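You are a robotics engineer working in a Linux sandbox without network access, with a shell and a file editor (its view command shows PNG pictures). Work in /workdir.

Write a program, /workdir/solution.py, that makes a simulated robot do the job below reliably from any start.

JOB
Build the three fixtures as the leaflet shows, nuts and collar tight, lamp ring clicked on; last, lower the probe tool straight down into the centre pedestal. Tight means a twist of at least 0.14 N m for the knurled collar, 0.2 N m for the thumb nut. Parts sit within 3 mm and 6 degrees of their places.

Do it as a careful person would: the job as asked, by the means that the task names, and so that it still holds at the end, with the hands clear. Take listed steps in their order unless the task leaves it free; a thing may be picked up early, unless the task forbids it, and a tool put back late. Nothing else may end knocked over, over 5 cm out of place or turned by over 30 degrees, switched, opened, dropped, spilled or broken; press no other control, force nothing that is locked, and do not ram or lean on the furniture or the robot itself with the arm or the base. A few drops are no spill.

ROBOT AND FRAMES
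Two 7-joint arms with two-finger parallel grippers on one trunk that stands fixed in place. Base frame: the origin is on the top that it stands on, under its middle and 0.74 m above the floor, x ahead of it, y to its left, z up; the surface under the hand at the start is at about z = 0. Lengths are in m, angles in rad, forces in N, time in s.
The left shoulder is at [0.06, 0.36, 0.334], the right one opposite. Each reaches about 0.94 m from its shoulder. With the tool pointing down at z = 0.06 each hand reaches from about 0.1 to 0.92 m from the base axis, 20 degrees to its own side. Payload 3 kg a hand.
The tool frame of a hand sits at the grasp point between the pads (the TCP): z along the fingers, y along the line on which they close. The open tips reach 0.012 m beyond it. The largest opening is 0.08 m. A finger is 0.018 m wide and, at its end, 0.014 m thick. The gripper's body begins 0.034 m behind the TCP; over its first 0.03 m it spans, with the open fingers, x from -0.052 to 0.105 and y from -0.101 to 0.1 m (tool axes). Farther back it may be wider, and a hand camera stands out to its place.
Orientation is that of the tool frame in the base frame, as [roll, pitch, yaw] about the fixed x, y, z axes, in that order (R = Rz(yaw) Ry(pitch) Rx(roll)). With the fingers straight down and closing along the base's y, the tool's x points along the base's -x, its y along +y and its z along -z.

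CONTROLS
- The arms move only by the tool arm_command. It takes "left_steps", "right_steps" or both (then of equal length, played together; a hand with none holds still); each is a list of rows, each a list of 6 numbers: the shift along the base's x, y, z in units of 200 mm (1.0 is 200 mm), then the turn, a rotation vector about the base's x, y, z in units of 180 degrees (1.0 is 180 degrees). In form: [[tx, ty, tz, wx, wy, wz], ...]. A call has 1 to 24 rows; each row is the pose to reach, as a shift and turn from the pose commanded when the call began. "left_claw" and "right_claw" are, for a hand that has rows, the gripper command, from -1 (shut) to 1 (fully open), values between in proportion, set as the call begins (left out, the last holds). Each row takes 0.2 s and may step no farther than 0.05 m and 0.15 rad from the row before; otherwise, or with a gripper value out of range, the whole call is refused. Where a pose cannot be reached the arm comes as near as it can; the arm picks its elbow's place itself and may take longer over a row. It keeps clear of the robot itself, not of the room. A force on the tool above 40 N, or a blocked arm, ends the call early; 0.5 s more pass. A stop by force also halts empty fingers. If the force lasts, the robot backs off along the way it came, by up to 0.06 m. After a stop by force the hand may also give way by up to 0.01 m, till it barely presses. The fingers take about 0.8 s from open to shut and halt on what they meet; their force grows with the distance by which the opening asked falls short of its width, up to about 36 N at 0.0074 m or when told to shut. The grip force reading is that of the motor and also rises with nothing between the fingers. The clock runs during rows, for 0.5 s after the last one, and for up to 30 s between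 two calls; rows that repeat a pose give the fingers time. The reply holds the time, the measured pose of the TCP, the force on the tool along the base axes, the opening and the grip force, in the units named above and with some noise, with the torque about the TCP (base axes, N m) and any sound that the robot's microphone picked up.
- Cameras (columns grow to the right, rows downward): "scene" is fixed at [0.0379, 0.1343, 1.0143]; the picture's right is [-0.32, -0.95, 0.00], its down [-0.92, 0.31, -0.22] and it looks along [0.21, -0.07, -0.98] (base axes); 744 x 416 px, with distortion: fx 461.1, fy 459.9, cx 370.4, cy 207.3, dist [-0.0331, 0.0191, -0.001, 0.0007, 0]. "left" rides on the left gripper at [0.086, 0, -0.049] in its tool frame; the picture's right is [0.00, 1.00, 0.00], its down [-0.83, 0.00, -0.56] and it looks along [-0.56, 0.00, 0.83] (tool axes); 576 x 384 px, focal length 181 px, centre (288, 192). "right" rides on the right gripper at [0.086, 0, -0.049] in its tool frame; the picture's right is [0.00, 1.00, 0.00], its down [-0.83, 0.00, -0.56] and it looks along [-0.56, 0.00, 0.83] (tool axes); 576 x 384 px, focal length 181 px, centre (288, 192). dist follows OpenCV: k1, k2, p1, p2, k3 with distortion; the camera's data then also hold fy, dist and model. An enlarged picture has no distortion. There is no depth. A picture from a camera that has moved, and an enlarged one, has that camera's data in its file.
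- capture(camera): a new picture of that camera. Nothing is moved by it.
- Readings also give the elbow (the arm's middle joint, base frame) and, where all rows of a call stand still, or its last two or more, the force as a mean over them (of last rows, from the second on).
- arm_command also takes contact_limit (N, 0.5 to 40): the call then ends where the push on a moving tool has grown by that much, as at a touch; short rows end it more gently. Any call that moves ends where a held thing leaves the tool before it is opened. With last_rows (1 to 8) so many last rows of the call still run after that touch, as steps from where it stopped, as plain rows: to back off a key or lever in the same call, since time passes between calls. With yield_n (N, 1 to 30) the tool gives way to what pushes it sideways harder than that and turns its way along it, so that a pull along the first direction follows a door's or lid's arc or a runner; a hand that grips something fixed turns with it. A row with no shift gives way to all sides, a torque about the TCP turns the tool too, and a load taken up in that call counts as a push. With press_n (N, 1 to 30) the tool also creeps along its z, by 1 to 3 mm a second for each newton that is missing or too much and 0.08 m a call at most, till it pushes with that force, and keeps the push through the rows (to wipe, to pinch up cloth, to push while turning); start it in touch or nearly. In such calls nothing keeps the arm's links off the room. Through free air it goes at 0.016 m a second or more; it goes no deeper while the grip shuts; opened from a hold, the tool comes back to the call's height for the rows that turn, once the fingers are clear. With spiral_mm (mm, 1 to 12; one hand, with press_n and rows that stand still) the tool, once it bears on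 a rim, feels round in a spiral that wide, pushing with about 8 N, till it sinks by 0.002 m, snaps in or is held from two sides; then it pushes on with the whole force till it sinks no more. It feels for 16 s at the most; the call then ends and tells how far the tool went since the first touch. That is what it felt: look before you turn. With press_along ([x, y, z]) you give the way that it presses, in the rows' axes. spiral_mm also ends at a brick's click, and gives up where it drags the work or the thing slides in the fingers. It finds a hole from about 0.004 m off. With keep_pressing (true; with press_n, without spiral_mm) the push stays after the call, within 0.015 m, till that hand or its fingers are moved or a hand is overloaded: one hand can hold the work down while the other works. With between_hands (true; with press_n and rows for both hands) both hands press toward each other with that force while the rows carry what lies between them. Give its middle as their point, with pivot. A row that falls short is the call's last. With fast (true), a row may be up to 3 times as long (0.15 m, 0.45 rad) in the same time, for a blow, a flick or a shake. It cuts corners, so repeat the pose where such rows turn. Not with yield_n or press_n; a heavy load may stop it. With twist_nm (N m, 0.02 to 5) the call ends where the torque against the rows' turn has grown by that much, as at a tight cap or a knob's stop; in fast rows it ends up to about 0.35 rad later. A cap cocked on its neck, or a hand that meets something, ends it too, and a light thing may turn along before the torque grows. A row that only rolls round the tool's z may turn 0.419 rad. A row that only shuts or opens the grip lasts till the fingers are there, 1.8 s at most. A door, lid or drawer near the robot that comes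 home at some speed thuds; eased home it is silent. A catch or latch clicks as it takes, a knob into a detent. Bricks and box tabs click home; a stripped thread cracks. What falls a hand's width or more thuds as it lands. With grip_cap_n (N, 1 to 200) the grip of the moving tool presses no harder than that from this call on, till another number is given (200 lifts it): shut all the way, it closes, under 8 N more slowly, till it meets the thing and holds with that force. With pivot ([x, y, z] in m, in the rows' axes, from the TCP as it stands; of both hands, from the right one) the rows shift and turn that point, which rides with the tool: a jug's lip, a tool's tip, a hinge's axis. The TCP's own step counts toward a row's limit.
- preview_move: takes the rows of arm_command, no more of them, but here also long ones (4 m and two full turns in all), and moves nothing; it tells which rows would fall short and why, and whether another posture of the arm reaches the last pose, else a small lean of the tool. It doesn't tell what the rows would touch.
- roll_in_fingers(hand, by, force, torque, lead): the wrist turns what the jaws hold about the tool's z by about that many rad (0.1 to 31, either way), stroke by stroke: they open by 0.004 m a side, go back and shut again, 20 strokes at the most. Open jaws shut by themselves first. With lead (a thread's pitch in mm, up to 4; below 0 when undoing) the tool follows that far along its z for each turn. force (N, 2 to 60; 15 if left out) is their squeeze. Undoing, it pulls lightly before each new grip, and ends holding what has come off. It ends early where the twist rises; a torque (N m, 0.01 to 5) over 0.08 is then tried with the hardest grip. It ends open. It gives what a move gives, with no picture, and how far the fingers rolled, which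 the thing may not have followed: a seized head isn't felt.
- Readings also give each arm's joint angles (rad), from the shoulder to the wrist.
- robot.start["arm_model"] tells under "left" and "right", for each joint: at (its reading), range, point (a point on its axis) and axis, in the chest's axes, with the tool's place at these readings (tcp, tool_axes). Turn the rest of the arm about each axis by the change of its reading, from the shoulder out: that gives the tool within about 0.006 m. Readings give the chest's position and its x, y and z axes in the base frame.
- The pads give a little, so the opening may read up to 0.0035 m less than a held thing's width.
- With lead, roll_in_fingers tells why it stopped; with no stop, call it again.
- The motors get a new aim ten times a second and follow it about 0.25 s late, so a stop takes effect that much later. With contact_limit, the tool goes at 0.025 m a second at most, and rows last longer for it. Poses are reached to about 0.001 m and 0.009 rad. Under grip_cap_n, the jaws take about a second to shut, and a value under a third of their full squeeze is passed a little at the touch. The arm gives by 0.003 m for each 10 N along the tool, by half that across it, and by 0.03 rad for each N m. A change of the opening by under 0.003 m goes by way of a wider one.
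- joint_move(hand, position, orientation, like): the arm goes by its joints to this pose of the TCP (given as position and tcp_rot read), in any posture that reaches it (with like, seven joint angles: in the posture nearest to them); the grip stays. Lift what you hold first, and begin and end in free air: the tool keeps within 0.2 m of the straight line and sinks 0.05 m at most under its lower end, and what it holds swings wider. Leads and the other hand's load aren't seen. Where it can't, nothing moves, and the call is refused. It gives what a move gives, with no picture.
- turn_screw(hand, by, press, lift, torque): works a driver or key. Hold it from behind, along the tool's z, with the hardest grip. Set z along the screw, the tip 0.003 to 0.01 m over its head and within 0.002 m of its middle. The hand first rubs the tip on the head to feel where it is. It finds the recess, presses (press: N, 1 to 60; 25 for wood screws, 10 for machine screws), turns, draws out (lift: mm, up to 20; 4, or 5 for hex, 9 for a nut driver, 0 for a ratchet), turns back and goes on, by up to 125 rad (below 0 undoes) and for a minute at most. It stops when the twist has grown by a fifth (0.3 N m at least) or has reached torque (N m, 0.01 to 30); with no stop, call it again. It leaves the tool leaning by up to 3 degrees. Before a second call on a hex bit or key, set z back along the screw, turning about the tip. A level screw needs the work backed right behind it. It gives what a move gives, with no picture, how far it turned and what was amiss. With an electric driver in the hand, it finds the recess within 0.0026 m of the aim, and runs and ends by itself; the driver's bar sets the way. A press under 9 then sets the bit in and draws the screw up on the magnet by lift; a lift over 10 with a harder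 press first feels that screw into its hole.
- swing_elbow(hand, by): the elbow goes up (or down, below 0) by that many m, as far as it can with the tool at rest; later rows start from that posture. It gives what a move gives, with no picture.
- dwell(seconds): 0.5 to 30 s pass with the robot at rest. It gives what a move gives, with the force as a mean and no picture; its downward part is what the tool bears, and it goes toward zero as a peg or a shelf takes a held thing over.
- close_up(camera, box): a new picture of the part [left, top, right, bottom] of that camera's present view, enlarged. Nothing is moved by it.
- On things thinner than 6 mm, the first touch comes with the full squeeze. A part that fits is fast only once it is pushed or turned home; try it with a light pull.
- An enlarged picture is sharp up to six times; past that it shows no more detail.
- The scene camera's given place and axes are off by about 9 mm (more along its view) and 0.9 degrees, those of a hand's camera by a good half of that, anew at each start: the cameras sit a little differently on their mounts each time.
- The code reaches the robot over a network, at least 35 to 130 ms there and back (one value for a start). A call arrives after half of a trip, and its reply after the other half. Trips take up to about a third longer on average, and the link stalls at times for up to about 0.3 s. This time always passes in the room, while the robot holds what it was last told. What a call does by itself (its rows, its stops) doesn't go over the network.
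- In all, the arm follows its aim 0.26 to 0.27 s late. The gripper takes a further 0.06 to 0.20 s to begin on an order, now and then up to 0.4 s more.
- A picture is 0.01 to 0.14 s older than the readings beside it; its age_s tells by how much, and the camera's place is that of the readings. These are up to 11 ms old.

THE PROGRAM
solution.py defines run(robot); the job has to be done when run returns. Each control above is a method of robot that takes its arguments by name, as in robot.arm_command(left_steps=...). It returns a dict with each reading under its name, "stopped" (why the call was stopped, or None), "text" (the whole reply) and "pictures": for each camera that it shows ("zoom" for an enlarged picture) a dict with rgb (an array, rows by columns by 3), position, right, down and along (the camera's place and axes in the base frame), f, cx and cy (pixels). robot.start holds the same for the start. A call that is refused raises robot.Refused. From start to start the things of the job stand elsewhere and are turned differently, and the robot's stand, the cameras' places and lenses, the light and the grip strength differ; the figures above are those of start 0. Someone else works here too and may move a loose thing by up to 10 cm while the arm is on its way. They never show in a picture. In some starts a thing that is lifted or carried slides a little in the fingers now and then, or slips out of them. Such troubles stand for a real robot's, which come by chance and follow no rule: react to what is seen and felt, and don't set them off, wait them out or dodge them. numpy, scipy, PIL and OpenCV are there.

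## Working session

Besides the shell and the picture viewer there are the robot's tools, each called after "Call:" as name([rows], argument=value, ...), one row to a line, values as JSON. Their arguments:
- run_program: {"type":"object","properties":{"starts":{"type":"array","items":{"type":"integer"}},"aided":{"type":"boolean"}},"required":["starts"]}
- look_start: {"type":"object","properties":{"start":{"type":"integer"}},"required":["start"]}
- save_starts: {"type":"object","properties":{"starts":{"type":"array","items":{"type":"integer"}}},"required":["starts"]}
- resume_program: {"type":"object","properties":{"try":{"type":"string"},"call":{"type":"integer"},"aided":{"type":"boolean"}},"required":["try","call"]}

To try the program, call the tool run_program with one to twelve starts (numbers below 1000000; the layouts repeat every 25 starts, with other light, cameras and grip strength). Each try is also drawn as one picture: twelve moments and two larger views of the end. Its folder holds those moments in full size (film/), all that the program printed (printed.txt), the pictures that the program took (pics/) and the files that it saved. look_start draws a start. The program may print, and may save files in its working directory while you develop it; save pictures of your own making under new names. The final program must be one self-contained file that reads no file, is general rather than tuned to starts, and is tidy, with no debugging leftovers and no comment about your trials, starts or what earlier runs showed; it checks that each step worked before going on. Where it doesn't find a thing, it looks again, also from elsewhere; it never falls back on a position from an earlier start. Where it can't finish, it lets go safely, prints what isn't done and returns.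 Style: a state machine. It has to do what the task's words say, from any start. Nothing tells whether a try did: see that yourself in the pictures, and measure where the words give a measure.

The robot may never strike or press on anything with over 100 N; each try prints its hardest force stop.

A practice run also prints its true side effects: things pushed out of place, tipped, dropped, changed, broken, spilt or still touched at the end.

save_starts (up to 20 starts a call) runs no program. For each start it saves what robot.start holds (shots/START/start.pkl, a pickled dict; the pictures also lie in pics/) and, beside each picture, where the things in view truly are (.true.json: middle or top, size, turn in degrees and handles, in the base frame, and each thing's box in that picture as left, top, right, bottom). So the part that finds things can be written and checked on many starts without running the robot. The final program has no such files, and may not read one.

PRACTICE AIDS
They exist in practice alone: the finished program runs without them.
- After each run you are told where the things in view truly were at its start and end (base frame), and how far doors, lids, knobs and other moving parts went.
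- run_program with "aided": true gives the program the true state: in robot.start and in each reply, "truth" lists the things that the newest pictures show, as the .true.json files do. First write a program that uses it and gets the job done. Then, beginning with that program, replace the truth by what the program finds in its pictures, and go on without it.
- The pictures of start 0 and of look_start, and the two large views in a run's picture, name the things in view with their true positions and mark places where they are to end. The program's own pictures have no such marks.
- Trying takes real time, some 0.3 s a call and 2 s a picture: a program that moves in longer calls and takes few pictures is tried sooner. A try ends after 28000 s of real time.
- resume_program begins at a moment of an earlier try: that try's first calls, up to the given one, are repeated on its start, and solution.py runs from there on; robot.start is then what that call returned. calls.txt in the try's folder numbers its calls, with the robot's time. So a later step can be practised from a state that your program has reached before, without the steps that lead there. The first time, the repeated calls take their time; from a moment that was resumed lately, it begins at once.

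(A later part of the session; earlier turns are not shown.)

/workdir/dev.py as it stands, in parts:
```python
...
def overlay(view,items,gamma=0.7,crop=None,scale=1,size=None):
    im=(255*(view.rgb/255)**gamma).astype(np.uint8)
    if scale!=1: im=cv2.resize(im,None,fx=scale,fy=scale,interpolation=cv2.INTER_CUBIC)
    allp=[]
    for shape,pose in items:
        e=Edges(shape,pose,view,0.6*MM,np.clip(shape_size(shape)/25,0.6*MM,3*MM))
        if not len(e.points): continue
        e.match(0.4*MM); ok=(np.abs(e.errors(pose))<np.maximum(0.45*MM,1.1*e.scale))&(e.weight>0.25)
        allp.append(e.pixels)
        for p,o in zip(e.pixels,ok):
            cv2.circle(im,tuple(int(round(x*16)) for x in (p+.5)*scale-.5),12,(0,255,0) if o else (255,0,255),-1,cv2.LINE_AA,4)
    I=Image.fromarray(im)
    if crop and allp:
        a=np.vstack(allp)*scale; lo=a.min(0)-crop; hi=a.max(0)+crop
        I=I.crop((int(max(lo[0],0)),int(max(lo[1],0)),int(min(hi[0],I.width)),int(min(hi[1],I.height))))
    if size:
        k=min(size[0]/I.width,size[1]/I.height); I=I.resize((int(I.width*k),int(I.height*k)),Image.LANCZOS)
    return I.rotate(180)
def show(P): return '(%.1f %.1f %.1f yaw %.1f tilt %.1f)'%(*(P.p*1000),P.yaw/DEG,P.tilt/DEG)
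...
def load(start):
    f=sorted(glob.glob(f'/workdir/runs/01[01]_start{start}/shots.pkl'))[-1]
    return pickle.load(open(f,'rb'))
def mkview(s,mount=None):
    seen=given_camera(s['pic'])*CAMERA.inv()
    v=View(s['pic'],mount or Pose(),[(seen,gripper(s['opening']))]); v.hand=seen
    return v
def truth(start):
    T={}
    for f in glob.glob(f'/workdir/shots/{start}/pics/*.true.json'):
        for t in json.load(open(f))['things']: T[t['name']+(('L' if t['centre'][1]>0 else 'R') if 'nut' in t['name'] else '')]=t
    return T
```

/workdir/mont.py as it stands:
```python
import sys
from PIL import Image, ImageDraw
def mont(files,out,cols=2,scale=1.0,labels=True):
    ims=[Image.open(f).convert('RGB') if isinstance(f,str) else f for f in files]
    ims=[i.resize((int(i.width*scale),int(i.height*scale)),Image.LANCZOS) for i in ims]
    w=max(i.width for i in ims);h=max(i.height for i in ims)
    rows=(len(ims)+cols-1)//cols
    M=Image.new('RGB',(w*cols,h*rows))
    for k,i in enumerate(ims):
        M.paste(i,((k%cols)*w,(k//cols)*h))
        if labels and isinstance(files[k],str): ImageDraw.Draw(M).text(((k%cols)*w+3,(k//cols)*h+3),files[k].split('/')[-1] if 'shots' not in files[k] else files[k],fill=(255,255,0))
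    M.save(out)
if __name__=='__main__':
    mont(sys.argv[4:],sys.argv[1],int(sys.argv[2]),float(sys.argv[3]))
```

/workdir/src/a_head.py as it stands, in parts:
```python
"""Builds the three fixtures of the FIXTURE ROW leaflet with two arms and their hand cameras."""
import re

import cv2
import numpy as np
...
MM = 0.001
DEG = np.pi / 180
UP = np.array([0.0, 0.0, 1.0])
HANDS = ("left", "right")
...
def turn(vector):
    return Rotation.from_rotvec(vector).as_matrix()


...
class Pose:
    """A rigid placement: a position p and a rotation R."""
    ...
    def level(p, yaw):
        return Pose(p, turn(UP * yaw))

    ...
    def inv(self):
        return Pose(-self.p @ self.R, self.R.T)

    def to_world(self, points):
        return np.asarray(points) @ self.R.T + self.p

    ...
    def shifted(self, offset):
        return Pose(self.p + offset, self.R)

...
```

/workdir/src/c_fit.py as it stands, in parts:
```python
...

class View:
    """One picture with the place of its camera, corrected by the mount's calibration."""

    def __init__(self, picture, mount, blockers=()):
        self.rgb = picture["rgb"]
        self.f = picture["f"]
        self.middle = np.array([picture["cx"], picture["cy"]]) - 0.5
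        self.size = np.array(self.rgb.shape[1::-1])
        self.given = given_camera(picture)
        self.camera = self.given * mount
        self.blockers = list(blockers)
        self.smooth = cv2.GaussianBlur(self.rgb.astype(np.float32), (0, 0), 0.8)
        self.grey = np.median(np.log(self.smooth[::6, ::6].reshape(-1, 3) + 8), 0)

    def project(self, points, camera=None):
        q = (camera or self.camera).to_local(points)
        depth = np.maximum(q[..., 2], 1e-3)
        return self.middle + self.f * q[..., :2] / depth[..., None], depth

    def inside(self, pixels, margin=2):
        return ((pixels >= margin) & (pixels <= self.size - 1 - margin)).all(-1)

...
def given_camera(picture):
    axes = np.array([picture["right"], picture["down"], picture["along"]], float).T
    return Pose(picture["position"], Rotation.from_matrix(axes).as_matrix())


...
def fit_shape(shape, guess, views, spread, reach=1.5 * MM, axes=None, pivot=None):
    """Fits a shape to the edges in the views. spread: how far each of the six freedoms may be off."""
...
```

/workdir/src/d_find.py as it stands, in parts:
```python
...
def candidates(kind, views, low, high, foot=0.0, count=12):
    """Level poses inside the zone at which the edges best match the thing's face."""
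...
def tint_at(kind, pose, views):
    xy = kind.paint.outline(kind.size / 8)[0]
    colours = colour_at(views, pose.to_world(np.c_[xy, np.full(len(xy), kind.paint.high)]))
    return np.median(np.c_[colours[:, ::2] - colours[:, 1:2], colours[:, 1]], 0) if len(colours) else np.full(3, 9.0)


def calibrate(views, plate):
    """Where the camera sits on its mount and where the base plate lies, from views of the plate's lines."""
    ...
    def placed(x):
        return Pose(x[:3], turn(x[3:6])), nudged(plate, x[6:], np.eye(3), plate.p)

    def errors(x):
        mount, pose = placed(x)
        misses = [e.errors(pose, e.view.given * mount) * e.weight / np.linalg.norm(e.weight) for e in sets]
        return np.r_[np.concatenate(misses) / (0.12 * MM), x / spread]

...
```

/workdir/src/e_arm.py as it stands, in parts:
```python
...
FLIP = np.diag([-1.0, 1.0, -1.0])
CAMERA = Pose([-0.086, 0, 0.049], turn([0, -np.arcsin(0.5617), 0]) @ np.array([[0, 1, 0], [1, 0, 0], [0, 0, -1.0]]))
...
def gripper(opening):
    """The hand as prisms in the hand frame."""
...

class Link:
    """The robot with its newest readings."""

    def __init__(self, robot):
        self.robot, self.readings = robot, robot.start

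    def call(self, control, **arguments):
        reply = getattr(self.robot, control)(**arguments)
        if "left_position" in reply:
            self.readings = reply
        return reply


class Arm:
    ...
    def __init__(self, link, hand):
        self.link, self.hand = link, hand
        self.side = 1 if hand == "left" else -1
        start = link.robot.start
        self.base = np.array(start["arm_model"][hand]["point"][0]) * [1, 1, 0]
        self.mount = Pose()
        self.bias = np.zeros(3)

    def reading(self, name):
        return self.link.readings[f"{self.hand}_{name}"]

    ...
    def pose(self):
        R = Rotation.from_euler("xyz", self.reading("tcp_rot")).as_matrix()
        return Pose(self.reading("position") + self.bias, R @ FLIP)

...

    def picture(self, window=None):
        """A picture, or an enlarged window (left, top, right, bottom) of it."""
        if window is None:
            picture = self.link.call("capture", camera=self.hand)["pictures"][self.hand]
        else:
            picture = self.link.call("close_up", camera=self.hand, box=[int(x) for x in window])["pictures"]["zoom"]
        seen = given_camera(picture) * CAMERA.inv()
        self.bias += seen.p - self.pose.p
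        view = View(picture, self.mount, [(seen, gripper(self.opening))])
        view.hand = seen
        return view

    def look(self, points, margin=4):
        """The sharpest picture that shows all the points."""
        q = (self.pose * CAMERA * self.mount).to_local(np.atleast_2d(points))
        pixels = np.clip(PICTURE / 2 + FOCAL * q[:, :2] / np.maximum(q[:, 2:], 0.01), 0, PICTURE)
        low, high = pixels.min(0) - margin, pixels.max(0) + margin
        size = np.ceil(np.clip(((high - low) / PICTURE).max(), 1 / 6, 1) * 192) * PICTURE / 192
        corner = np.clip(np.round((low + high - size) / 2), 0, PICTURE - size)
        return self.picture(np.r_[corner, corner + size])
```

```bash
cd /workdir && cat > t1.py <<'E'
from dev import *
M=pickle.load(open('mounts.pkl','rb'))
for st in range(2,12):
    S=load(st)
    for h in HANDS:
        Z=[s for s in S if s['hand']==h and (s['tag'] in('full','cal') or s is [x for x in S if x['tag']=='tile2' and x['hand']==h][0])]
        d=np.array([(given_camera(s['pic'])*CAMERA.inv()).p-s['read'] for s in Z])*1000
        al=np.array([s['pic']['along'] for s in Z])
        A=np.concatenate([np.c_[np.eye(3),a] for a in al]); x=np.linalg.lstsq(A,d.ravel(),rcond=None)[0]
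        r=(d.ravel()-A@x).reshape(-1,3)
        print(st,h[0],'bias',x[:3],'s %.2f'%x[3],'rms',r.std(0),'plate-bias',M[st,h][2]*1000-x[:3],'first two',r[0],r[1])
E
python3 t1.py
```

```text
2 l bias [-0.13  0.85  0.53] s 0.15 rms [0.13 0.16 0.16] plate-bias [309.85 -50.22  -0.53] first two [ 0.1   0.08 -0.22] [-0.    0.02  0.04]
2 r bias [ 0.18  1.95 -0.08] s 2.52 rms [0.06 0.11 0.28] plate-bias [309.67 -50.1    0.07] first two [0.13 0.07 0.11] [ 0.   -0.15  0.03]
3 l bias [-0.46  0.43  0.54] s 0.26 rms [0.08 0.17 0.14] plate-bias [309.93 -50.26  -0.54] first two [ 0.12 -0.06 -0.01] [ 0.06 -0.09  0.06]
3 r bias [-0.75  1.24  0.02] s 0.30 rms [0.1  0.09 0.11] plate-bias [309.86 -50.35  -0.02] first two [-0.1  -0.15 -0.09] [-0.09  0.02 -0.05]
4 l bias [-0.16 -0.61  0.32] s 0.03 rms [0.25 0.18 0.17] plate-bias [309.98 -50.    -0.32] first two [ 0.1  -0.32  0.17] [0.07 0.11 0.16]
4 r bias [-0.64 -1.26  0.03] s 0.32 rms [0.1  0.16 0.12] plate-bias [310.02 -50.    -0.04] first two [-0.05 -0.07 -0.07] [0.12 0.05 0.13]
5 l bias [-0.53 -0.64  0.39] s 0.05 rms [0.12 0.15 0.13] plate-bias [309.96 -49.87  -0.39] first two [-0.04  0.03 -0.17] [ 0.08  0.23 -0.18]
5 r bias [-1.61 -1.32 -0.1 ] s 0.16 rms [0.13 0.19 0.09] plate-bias [309.98 -49.87   0.1 ] first two [-0.22  0.16  0.12] [-0.02  0.22  0.09]
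6 l bias [-0.09  0.75  0.23] s -0.02 rms [0.19 0.2  0.19] plate-bias [310.   -50.    -0.24] first two [ 0.18 -0.19  0.28] [-0.21  0.02 -0.05]
6 r bias [-0.    1.58 -0.14] s 0.07 rms [0.11 0.14 0.15] plate-bias [310.05 -49.97   0.14] first two [-0.2  -0.08  0.2 ] [-0.09  0.03 -0.  ]
7 l bias [0.81 0.11 0.42] s 0.17 rms [0.13 0.07 0.17] plate-bias [309.73 -49.79  -0.42] first two [ 0.03  0.   -0.07] [ 0.17 -0.13 -0.16]
7 r bias [ 2.05  0.04 -0.02] s 0.32 rms [0.11 0.14 0.13] plate-bias [309.77 -49.89   0.02] first two [ 0.08 -0.08 -0.17] [ 0.08  0.07 -0.01]
8 l bias [-0.71 -0.35  0.43] s 0.10 rms [0.14 0.18 0.08] plate-bias [309.84 -50.16  -0.44] first two [ 0.04  0.1  -0.07] [-0.22 -0.06  0.01]
8 r bias [-1.57 -0.63 -0.12] s 0.18 rms [0.31 0.37 0.08] plate-bias [309.74 -50.15   0.11] first two [-0.13  0.15 -0.01] [0.15 0.19 0.09]
9 l bias [ 0.3  -0.84  0.63] s 0.22 rms [0.14 0.19 0.16] plate-bias [309.96 -50.22  -0.63] first two [ 0.13 -0.03  0.25] [-0.07 -0.34 -0.11]
9 r bias [ 0.48 -1.93 -0.11] s 0.28 rms [0.13 0.08 0.16] plate-bias [309.82 -50.17   0.11] first two [ 0.08 -0.02  0.21] [ 0.05  0.06 -0.01]
10 l bias [0.66 0.63 0.46] s 0.11 rms [0.11 0.09 0.1 ] plate-bias [309.97 -49.88  -0.46] first two [-0.06 -0.07  0.14] [ 0.01 -0.06 -0.16]
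10 r bias [ 1.68  1.07 -0.22] s -0.03 rms [0.11 0.14 0.11] plate-bias [310.01 -49.94   0.22] first two [-0.07  0.16  0.16] [-0.1   0.23  0.01]
11 l bias [-0.62  0.33  0.36] s -0.03 rms [0.12 0.13 0.22] plate-bias [309.9  -50.23  -0.37] first two [0.14 0.06 0.18] [ 0.08 -0.01 -0.14]
11 r bias [-1.08  1.33 -0.18] s 0.03 rms [0.15 0.11 0.19] plate-bias [309.79 -50.36   0.18] first two [-0.05  0.09  0.07] [ 0.03  0.13 -0.12]
```

```bash
cd /workdir && python3 - <<'E'
c=open('src/c_fit.py').read()
old=c[c.index('class View:'):c.index('    def project(')]
new='''class View:
    """One picture, with the place of the hand that took it and of the camera on that hand."""

    def __init__(self, picture, hand, mount, blockers=()):
        self.f = picture["f"]
        self.middle = np.array([picture["cx"], picture["cy"]]) - 0.5
        self.size = np.array(picture["rgb"].shape[1::-1])
        self.hand, self.camera = hand, hand * mount
        self.blockers = list(blockers)
        self.smooth = cv2.GaussianBlur(picture["rgb"].astype(np.float32), (0, 0), 0.8)
        self.grey = np.median(np.log(self.smooth[::6, ::6].reshape(-1, 3) + 8), 0)

'''
c=c.replace(old,new); open('src/c_fit.py','w').write(c)
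d=open('src/d_find.py').read()
d=d.replace("return Pose(x[:3], turn(x[3:6])), nudged","return CAMERA * Pose(x[:3], turn(x[3:6])), nudged").replace("e.view.given * mount","e.view.hand * mount")
open('src/d_find.py','w').write(d)
e=open('src/e_arm.py').read()
e=e.replace("""        self.mount = Pose()
        self.bias = np.zeros(3)
""","""        self.mount = CAMERA
        self.shots = [Shot(start["pictures"][hand], self.pose, self.opening)]
        self.match_readings()
""").replace("""Pose(self.reading("position") + self.bias, R @ FLIP)""","""Pose(self.reading("position"), R @ FLIP)""")
old=e[e.index('    def picture('):e.index('    def look(')]
new='''    def match_readings(self):
        """Finds by how much the places given with the pictures differ from the arm's readings."""
        given = [given_camera(shot.picture) for shot in self.shots]
        misses = [camera.p - (shot.pose * CAMERA).p for camera, shot in zip(given, self.shots)]
        rows = [np.c_[np.eye(3), camera.R[:, 2]] for camera in given] + [[0, 0, 0.1, 0]]
        x = np.linalg.lstsq(np.vstack(rows), np.r_[np.concatenate(misses), 0], rcond=None)[0]
        self.bias, self.given_mount = x[:3], CAMERA * Pose(UP * x[3])

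    def view(self, shot):
        hand = given_camera(shot.picture).shifted(-self.bias) * self.given_mount.inv()
        return View(shot.picture, hand, self.mount, [(hand, gripper(shot.opening))])

    def shoot(self, window=None):
        """A picture, or an enlarged window (left, top, right, bottom) of it."""
        if window is None:
            picture = self.link.call("capture", camera=self.hand)["pictures"][self.hand]
        else:
            picture = self.link.call("close_up", camera=self.hand, box=[int(x) for x in window])["pictures"]["zoom"]
        return Shot(picture, self.pose, self.opening)

'''
e=e.replace(old,new).replace("(self.pose * CAMERA * self.mount)","(self.pose * self.mount)").replace("return self.picture(np.r_","return self.shoot(np.r_")
e=e.replace('''class Link:''','''Shot = namedtuple("Shot", "picture pose opening")


class Link:''')
open('src/e_arm.py','w').write(e)
a=open('src/a_head.py').read().replace("import re\n","import re\nfrom collections import namedtuple\n"); open('src/a_head.py','w').write(a)
v=open('dev.py').read()
v=v.replace("(view.rgb/255)","(view.smooth/255)")
old=v[v.index('def mkview'):v.index('def truth')]
new='''class FakeArm(Arm):
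    def __init__(s,S,h):
        s.hand=h; s.side=1 if h=='left' else -1; s.mount=CAMERA; s.S=[x for x in S if x['hand']==h]
        for x in s.S:
            seen=given_camera(x['pic'])*CAMERA.inv()
            x['shot']=Shot(x['pic'],Pose(x['read'] if 'read' in x else seen.p-x['bias'],seen.R),x['opening'])
        s.shots=[x['shot'] for x in s.S if x['tag'] in('full','cal')]; s.match_readings()
    def views(s,tag): return [s.view(x['shot']) for x in s.S if x['tag']==tag]
def arms(st):
    S=load(st); A={h:FakeArm(S,h) for h in HANDS}
    f=f'/workdir/mounts{st}.pkl'
    if os.path.exists(f):
        M=pickle.load(open(f,'rb'))
        for h in HANDS: A[h].mount=Pose(*M[h])
    return A
'''
open('dev.py','w').write(v.replace(old,new).replace("/workdir/mounts{st}","/workdir/cache/mounts{st}"))
E
mkdir -p cache; cat > t1.py <<'E'
from dev import *
ims=[]
for st in range(12):
    A=arms(st); M={}
    for h,a in A.items():
        a.mount=CAMERA
        r=calibrate(a.views('cal'),Pose.level((0.31,-0.05,0),-90*DEG)); a.mount=r[0]; M[h]=(r[0].p,r[0].R)
        print(st,h,show(r[1]),'%d %.2f'%calibrate.debug)
        if st>=2 and st<8:
            v=a.views('fingers2')[0]; o=[x for x in a.S if x['tag']=='fingers2'][0]['opening']
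            im=cv2.resize((255*(v.smooth/255)**0.55).astype(np.uint8),None,fx=1.5,fy=1.5,interpolation=cv2.INTER_CUBIC)
            for s in(-1,1):
                for P in ([[-9,0,5],[-9,0,-12]],[[-9,0,-12],[9,0,-12]],[[-9,0,5],[9,0,5]],[[0,0,5],[0,0,-12]],[[-9,0,-12],[-9,14,-12]]):
                    P=np.array(P)*MM; P[:,1]=s*(P[:,1]+o/2)
                    q=((v.project(v.hand.to_world(P))[0]+.5)*1.5-.5)*16
                    cv2.line(im,tuple(q[0].round().astype(int)),tuple(q[1].round().astype(int)),(255,0,0),1,cv2.LINE_AA,4)
            ims.append(Image.fromarray(im).rotate(180).crop((100,80,764,480)))
    pickle.dump(M,open(f'cache/mounts{st}.pkl','wb'))
mont(ims,'v/a.png',3,1)
E
python3 t1.py
```

```text
0 left (309.8 -50.0 0.0 yaw -90.0 tilt 0.0) 5 0.13
0 right (309.9 -50.0 0.0 yaw -90.0 tilt 0.1) 5 0.15
1 left (309.9 -50.0 -0.0 yaw -90.0 tilt 0.0) 5 0.18
1 right (309.9 -49.9 0.0 yaw -90.0 tilt 0.1) 5 0.20
2 left (309.9 -50.2 0.0 yaw -90.0 tilt 0.1) 5 0.14
2 right (309.7 -50.2 -0.0 yaw -89.9 tilt 0.0) 5 0.24
3 left (309.9 -50.3 0.0 yaw -90.0 tilt 0.0) 5 0.12
3 right (309.8 -50.4 -0.0 yaw -90.0 tilt 0.0) 5 0.13
4 left (310.0 -50.0 -0.0 yaw -90.1 tilt 0.0) 5 0.15
4 right (310.0 -50.0 -0.0 yaw -89.9 tilt 0.0) 5 0.16
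5 left (310.0 -49.8 -0.0 yaw -90.0 tilt 0.1) 5 0.13
5 right (310.0 -49.8 0.0 yaw -90.0 tilt 0.1) 5 0.14
6 left (310.0 -50.0 -0.0 yaw -89.9 tilt 0.0) 5 0.18
6 right (310.0 -50.0 0.0 yaw -89.9 tilt 0.0) 5 0.15
7 left (309.8 -49.8 0.0 yaw -90.0 tilt 0.0) 5 0.14
7 right (309.8 -49.9 0.0 yaw -90.0 tilt 0.1) 5 0.17
8 left (309.8 -50.2 -0.0 yaw -89.9 tilt 0.0) 5 0.13
8 right (309.8 -50.1 -0.0 yaw -90.0 tilt 0.0) 5 0.15
9 left (309.9 -50.3 -0.0 yaw -90.0 tilt 0.0) 5 0.13
9 right (309.8 -50.2 0.0 yaw -90.0 tilt 0.0) 5 0.14
10 left (310.0 -49.9 0.0 yaw -90.0 tilt 0.0) 5 0.11
10 right (310.0 -49.9 0.0 yaw -90.0 tilt 0.0) 5 0.15
11 left (309.9 -50.2 -0.0 yaw -90.0 tilt 0.1) 5 0.16
11 right (309.8 -50.3 0.0 yaw -89.9 tilt 0.0) 5 0.13
```

View /workdir/v/a.png

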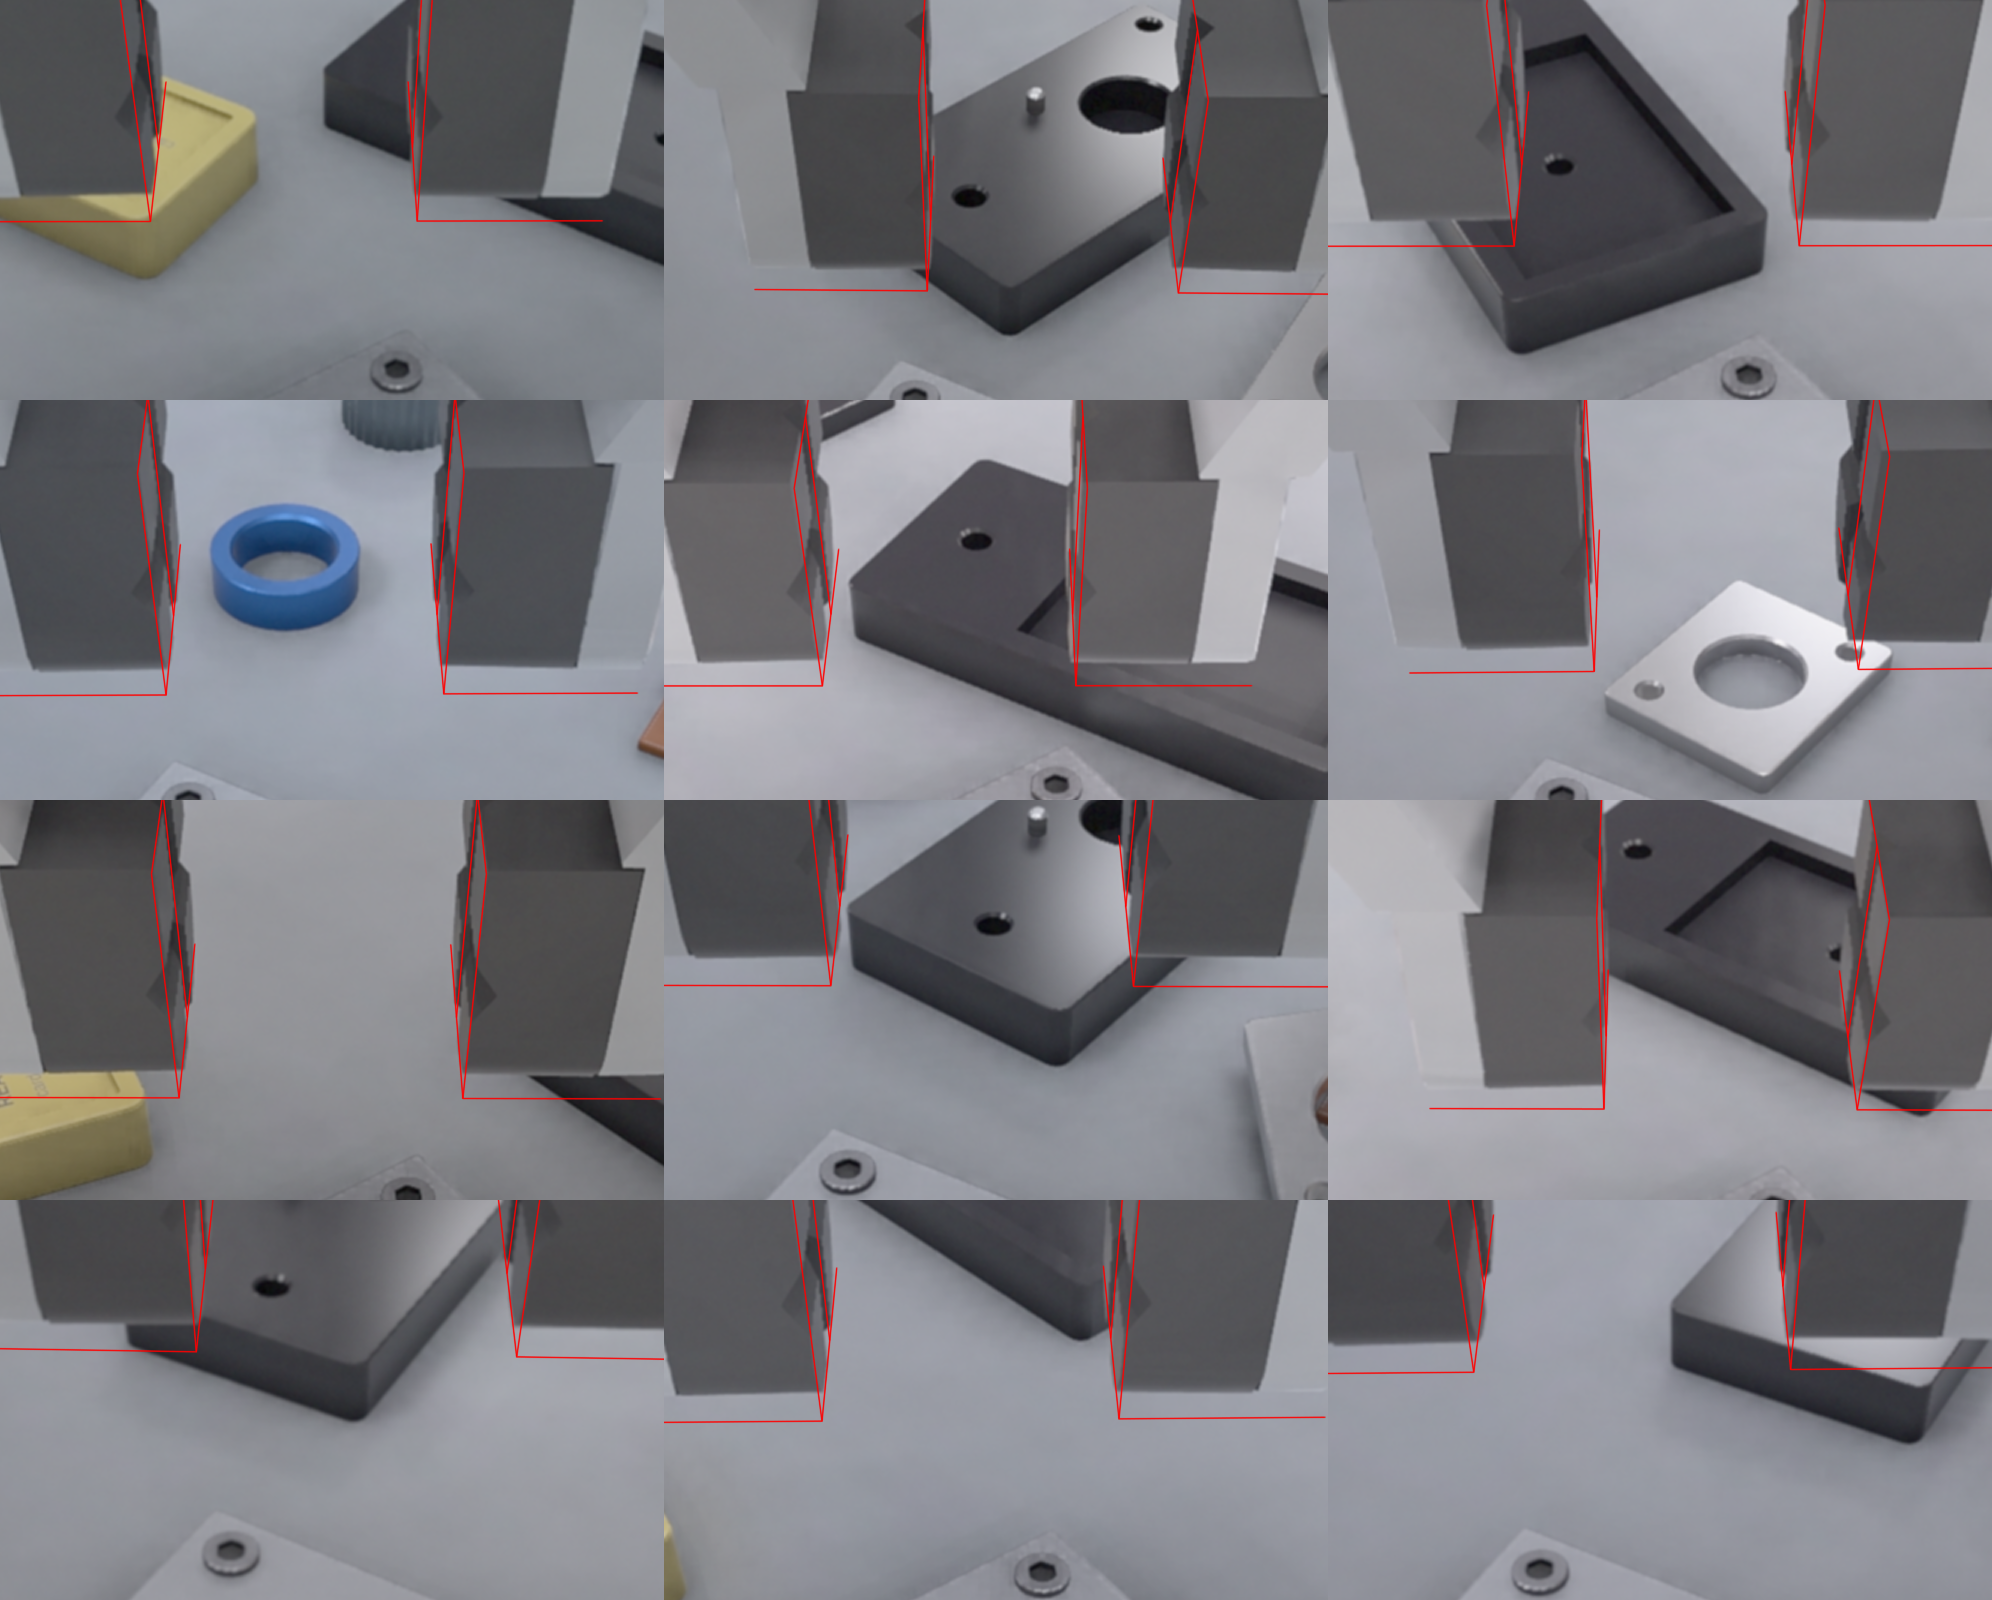

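```bash
cd /workdir && cat > t2.py <<'E'
from dev import *
import time,sys
K={'left':[ROTARY,STEEL,NUT,BLUE_RING,LAMP_RING,COLLAR,CELL,PARTS_RACK,STAND],'right':[NEST,PEDESTAL,HOUSING,NUT,TOOL_RACK]}
rows={}
for st in range(12):
    A=arms(st); T=truth(st)
    for h,a in A.items():
        V=a.views('tile'); lo,hi=((0.08,0.02),(0.53,0.52)) if h=='left' else ((0.08,-0.52),(0.53,-0.1))
        for k in K[h]:
            t=time.time(); C=candidates(k,V,lo,hi,count=8); t=time.time()-t
            tr=T.get(k.name+(h[0].upper() if k is NUT else ''))
            tp={'parts rack':(0.405,0.225),'tool rack':(0.405,-0.325),'plate stand':(0.33,0.213)}.get(k.name, tr and tr['centre'][:2])
            out=[]
            for i,c in enumerate(C):
                tint=tint_at(k,c,V)
                good=tp is not None and np.linalg.norm(c.p[:2]-tp)<0.012
                if tp is None: good=np.linalg.norm(tint[:2]-k.tint)<0.5
                sp=[3*MM,3*MM,0.2*MM,0.002,0.002,0.1] if k is not STEEL else [3*MM,3*MM,10*MM,0.3,0.3,0.1]
                f=fit_shape(k.shape,c,V,sp,2*MM)
                out.append((good,i,c.score,f.support,tint,f.pose,tr))
            rows.setdefault(k.name,[]).append((st,out,t))
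pickle.dump([(n,[(st,[(o[0],o[1],o[2],o[3],o[4],show(o[5]),o[6]) for o in out],t) for st,out,t in r]) for n,r in rows.items()],open('cache/det.pkl','wb'))
E
time python3 t2.py; cat > t3.py <<'E'
import pickle,numpy as np
np.set_printoptions(precision=2,suppress=True,linewidth=200)
for n,r in pickle.load(open('cache/det.pkl','rb')):
    G=[max([o for o in out if o[0]],key=lambda o:o[3]) for st,out,t in r if any(o[0] for o in out)]
    B=[o for st,out,t in r for o in out if not o[0]]
    tint=np.array([g[4] for g in G]); m=np.median(tint,0)
    near=[o for o in B if np.linalg.norm(o[4][:2]-m[:2])<0.45]
    print(n,'missed',[st for st,out,t in r if not any(o[0] for o in out)],'rank',[g[1] for g in G],'t%.1f'%r[0][2])
    print('   score',np.sort([g[2] for g in G])[[0,1,-1]],'support',np.sort([g[3] for g in G])[[0,1,2,-1]],'tint',m,tint.min(0),tint.max(0),'| false sup',np.sort([o[3] for o in B])[-3:],'same tint',np.sort([o[3] for o in near])[-3:])
E
python3 t3.py
```

```text
Still running in the background as job /tmp/bash_jobs.1000/ec07f38ccb47 (pid 2236).
```

```bash
cat /tmp/bash_jobs.1000/ec07f38ccb47/stdout /tmp/bash_jobs.1000/ec07f38ccb47/stderr | tail -40
```

```text
rotary base missed [] rank [0, 0, 0, 0, 0, 0, 0, 0, 0, 0, 0, 0] t4.3
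   score [0.54 0.56 0.7 ] support [0.74 0.76 0.77 0.91] tint [ 0.03  0.01 -1.15] [ 0.02 -0.02 -1.28] [ 0.03  0.03 -0.12] | false sup [0.55 0.55 0.55] same tint [0.55 0.55 0.55]
steel plate missed [] rank [0, 0, 0, 0, 0, 0, 0, 0, 0, 0, 0, 0] t2.1
   score [0.44 0.46 0.73] support [0.69 0.76 0.82 1.  ] tint [ 0.02 -0.04  0.11] [-0.01 -0.07 -0.25] [ 0.04 -0.02  0.58] | false sup [0.63 0.72 0.73] same tint [0.56 0.58 0.59]
thumb nut missed [0, 0, 1, 1, 3, 3, 4, 5, 5, 6, 7, 7, 9, 9, 11, 11] rank [1, 0, 1, 1, 1, 0, 1, 0] t0.4
   score [0.7  0.7  0.76] support [0.94 0.95 0.96 1.  ] tint [ 0.22 -0.71 -0.08] [ 0.21 -0.72 -0.43] [ 0.23 -0.69  0.19] | false sup [0.99 0.99 1.  ] same tint [0.99 0.99 1.  ]
blue ring missed [] rank [0, 0, 0, 0, 0, 0, 0, 0, 0, 0, 0, 0] t0.4
   score [0.81 0.82 0.86] support [0.91 0.91 0.92 1.  ] tint [-0.68  0.56 -0.53] [-0.7   0.54 -0.63] [-0.66  0.57 -0.17] | false sup [0.67 0.69 0.71] same tint []
lamp ring missed [] rank [0, 0, 0, 0, 0, 0, 0, 0, 0, 0, 0, 0] t0.4
   score [0.74 0.76 0.8 ] support [0.85 0.93 0.95 0.98] tint [ 1.27  0.09 -1.09] [ 0.69 -0.01 -1.2 ] [ 1.37  0.11 -0.42] | false sup [0.7  0.71 0.78] same tint []
knurled collar missed [] rank [4, 4, 4, 2, 3, 1, 2, 2, 4, 1, 6, 2] t0.4
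   score [0.41 0.47 0.64] support [0.46 0.5  0.59 0.96] tint [-0.09  0.   -0.27] [-0.09 -0.01 -0.71] [-0.02  0.01 -0.16] | false sup [0.63 0.64 0.66] same tint [0.63 0.63 0.64]
green cell missed [] rank [0, 0, 0, 0, 0, 0, 0, 0, 0, 1, 0, 0] t0.4
   score [0.57 0.61 0.64] support [0.74 0.75 0.77 0.96] tint [ 0.01 -0.08  0.1 ] [-0.32 -0.26 -0.27] [ 0.03 -0.05  0.56] | false sup [0.64 0.65 0.66] same tint [0.62 0.64 0.65]

real	10m45.261s
user	10m40.343s
sys	0m3.410s
numpy/_core/fromnumeric.py:3860: RuntimeWarning: Mean of empty slice.
  return _methods._mean(a, axis=axis, dtype=dtype,
numpy/_core/_methods.py:144: RuntimeWarning: invalid value encountered in scalar divide
  ret = ret.dtype.type(ret / rcount)
Traceback (most recent call last):
  File "/workdir/t3.py", line 7, in <module>
    near=[o for o in B if np.linalg.norm(o[4][:2]-m[:2])<0.45]
                                                  ~^^^^
IndexError: invalid index to scalar variable.
```

```bash
cd /workdir && python3 - <<'E'
import pickle,numpy as np
np.set_printoptions(precision=2,suppress=True,linewidth=200)
D=dict(pickle.load(open('cache/det.pkl','rb')))
for n in ['parts rack','plate stand','tool rack']:
    for st,out,t in D[n][:3]:
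        print(n,st,'%.1f'%t,[('%.2f %.2f'%(o[2],o[3]),o[4][:2],o[5]) for o in out[:2]])
for n in ['nest base','pedestal block','reader housing']:
    r=D[n]
    G=[max([o for o in out if o[0]],key=lambda o:o[3]) for st,out,t in r if any(o[0] for o in out)]
    B=[o for st,out,t in r for o in out if not o[0]]
    tint=np.array([g[4] for g in G]); m=np.median(tint,0)
    print(n,'missed',[st for st,out,t in r if not any(o[0] for o in out)],'rank',[g[1] for g in G],'t%.1f'%r[0][2])
    print('   score',np.sort([g[2] for g in G])[[0,1,-1]],'support',np.sort([g[3] for g in G])[[0,1,2,-1]],'tint',m,tint.min(0),tint.max(0),'| false sup',np.sort([o[3] for o in B])[-3:])
    print([round(float(g[5].split()[4])-g[6]['yaw']) for g in G])
print([round(float(g[5].split()[4])-g[6]['yaw']) for st,out,t in D['rotary base'] for g in out[:1]])
for st,out,t in D['steel plate']: print(st,out[0][5],'%.2f'%out[0][3],{k:out[0][6][k] for k in('centre','yaw','tilt','foot_top_z')})
for st,out,t in D['thumb nut']: print(st,[o[5][:14]+'%.2f'%o[3] for o in out if np.linalg.norm(o[4][:2]-[.22,-.71])<0.3],end='; ')
E
```

```text
parts rack 0 0.6 [('0.57 0.82', array([ 0.36, -0.19]), '(403.6 237.6 0.0 yaw 90.1 tilt 0.0)'), ('0.47 0.21', array([ 0.04, -0.06]), '(466.7 -5.2 -0.0 yaw 76.2 tilt 0.0)')]
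parts rack 1 0.6 [('0.56 0.83', array([ 0.35, -0.17]), '(404.4 237.9 0.0 yaw 90.1 tilt 0.0)'), ('0.45 0.26', array([ 0.04, -0.06]), '(513.0 6.7 -0.0 yaw 94.0 tilt 0.0)')]
parts rack 2 0.4 [('0.56 0.84', array([ 0.39, -0.2 ]), '(403.7 237.0 0.0 yaw 90.0 tilt 0.0)'), ('0.51 0.22', array([ 0.03, -0.06]), '(468.2 -2.4 0.0 yaw 82.4 tilt 0.0)')]
plate stand 0 2.6 [('0.49 0.34', array([ 0.04, -0.06]), '(510.6 225.3 0.0 yaw 82.2 tilt 0.0)'), ('0.46 0.33', array([ 0.  , -0.01]), '(309.3 96.5 0.0 yaw 0.1 tilt 0.0)')]
plate stand 1 2.6 [('0.57 0.81', array([ 0.16, -0.08]), '(331.0 212.4 -0.0 yaw 90.4 tilt 0.0)'), ('0.45 0.33', array([ 0.01, -0.01]), '(310.1 96.6 0.0 yaw 0.0 tilt 0.0)')]
plate stand 2 1.8 [('0.45 0.36', array([ 0.01, -0.04]), '(329.0 178.5 -0.0 yaw 88.5 tilt 0.0)'), ('0.44 0.33', array([ 0., -0.]), '(309.3 96.0 0.0 yaw 0.1 tilt 0.0)')]
tool rack 0 0.5 [('0.46 0.32', array([ 0.01, -0.01]), '(270.1 -125.0 -0.0 yaw 89.2 tilt 0.0)'), ('0.43 0.28', array([ 0.02, -0.  ]), '(360.4 -323.2 -0.0 yaw 91.7 tilt 0.0)')]
tool rack 1 0.5 [('0.54 0.26', array([ 0.04, -0.06]), '(495.3 -248.6 -0.0 yaw 91.7 tilt 0.0)'), ('0.49 0.21', array([ 0.04, -0.06]), '(496.6 -146.6 -0.0 yaw 88.1 tilt 0.0)')]
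tool rack 2 0.3 [('0.45 0.22', array([ 0.04, -0.06]), '(444.6 -81.9 0.0 yaw 84.7 tilt 0.0)'), ('0.41 0.44', array([ 0.01, -0.01]), '(270.5 -152.2 -0.0 yaw 90.0 tilt 0.0)')]
nest base missed [] rank [0, 0, 0, 0, 0, 0, 0, 0, 0, 0, 0, 0] t3.5
   score [0.58 0.58 0.74] support [0.5  0.52 0.56 0.98] tint [ 0.03  0.03 -1.48] [ 0.02  0.01 -1.59] [ 0.03  0.04 -1.42] | false sup [0.61 0.62 0.62]Traceback (most recent call last):
  File "<stdin>", line 14, in <module>
TypeError: 'NoneType' object is not subscriptable
```

```bash
cd /workdir && cat > t1.py <<'E'
from dev import *
ims=[]
A=arms(4)
for h,k,p,tag in (('left',PARTS_RACK,(0.405,0.225),'tile'),('left',PARTS_RACK,(0.405,0.225),'tile2'),('right',TOOL_RACK,(0.405,-0.325),'tile'),('right',TOOL_RACK,(0.405,-0.325),'tile2')):
    P=Pose.level(p+(0,),-90*DEG)
    for v in A[h].views(tag):
        if v.inside(v.project(P.to_world([[-.06,0,0.02],[.06,0,.02]]))[0]).any():
            it=[(k.shape,P)]+([(STAND.shape,Pose.level((0.331,0.2125,0),-90*DEG))] if h=='left' else [])
            ims.append(overlay(v,it,scale=2,crop=40,size=(640,480)))
mont(ims,'v/a.png',3,1)
E
python3 t1.py
```

```text
(no output)
```

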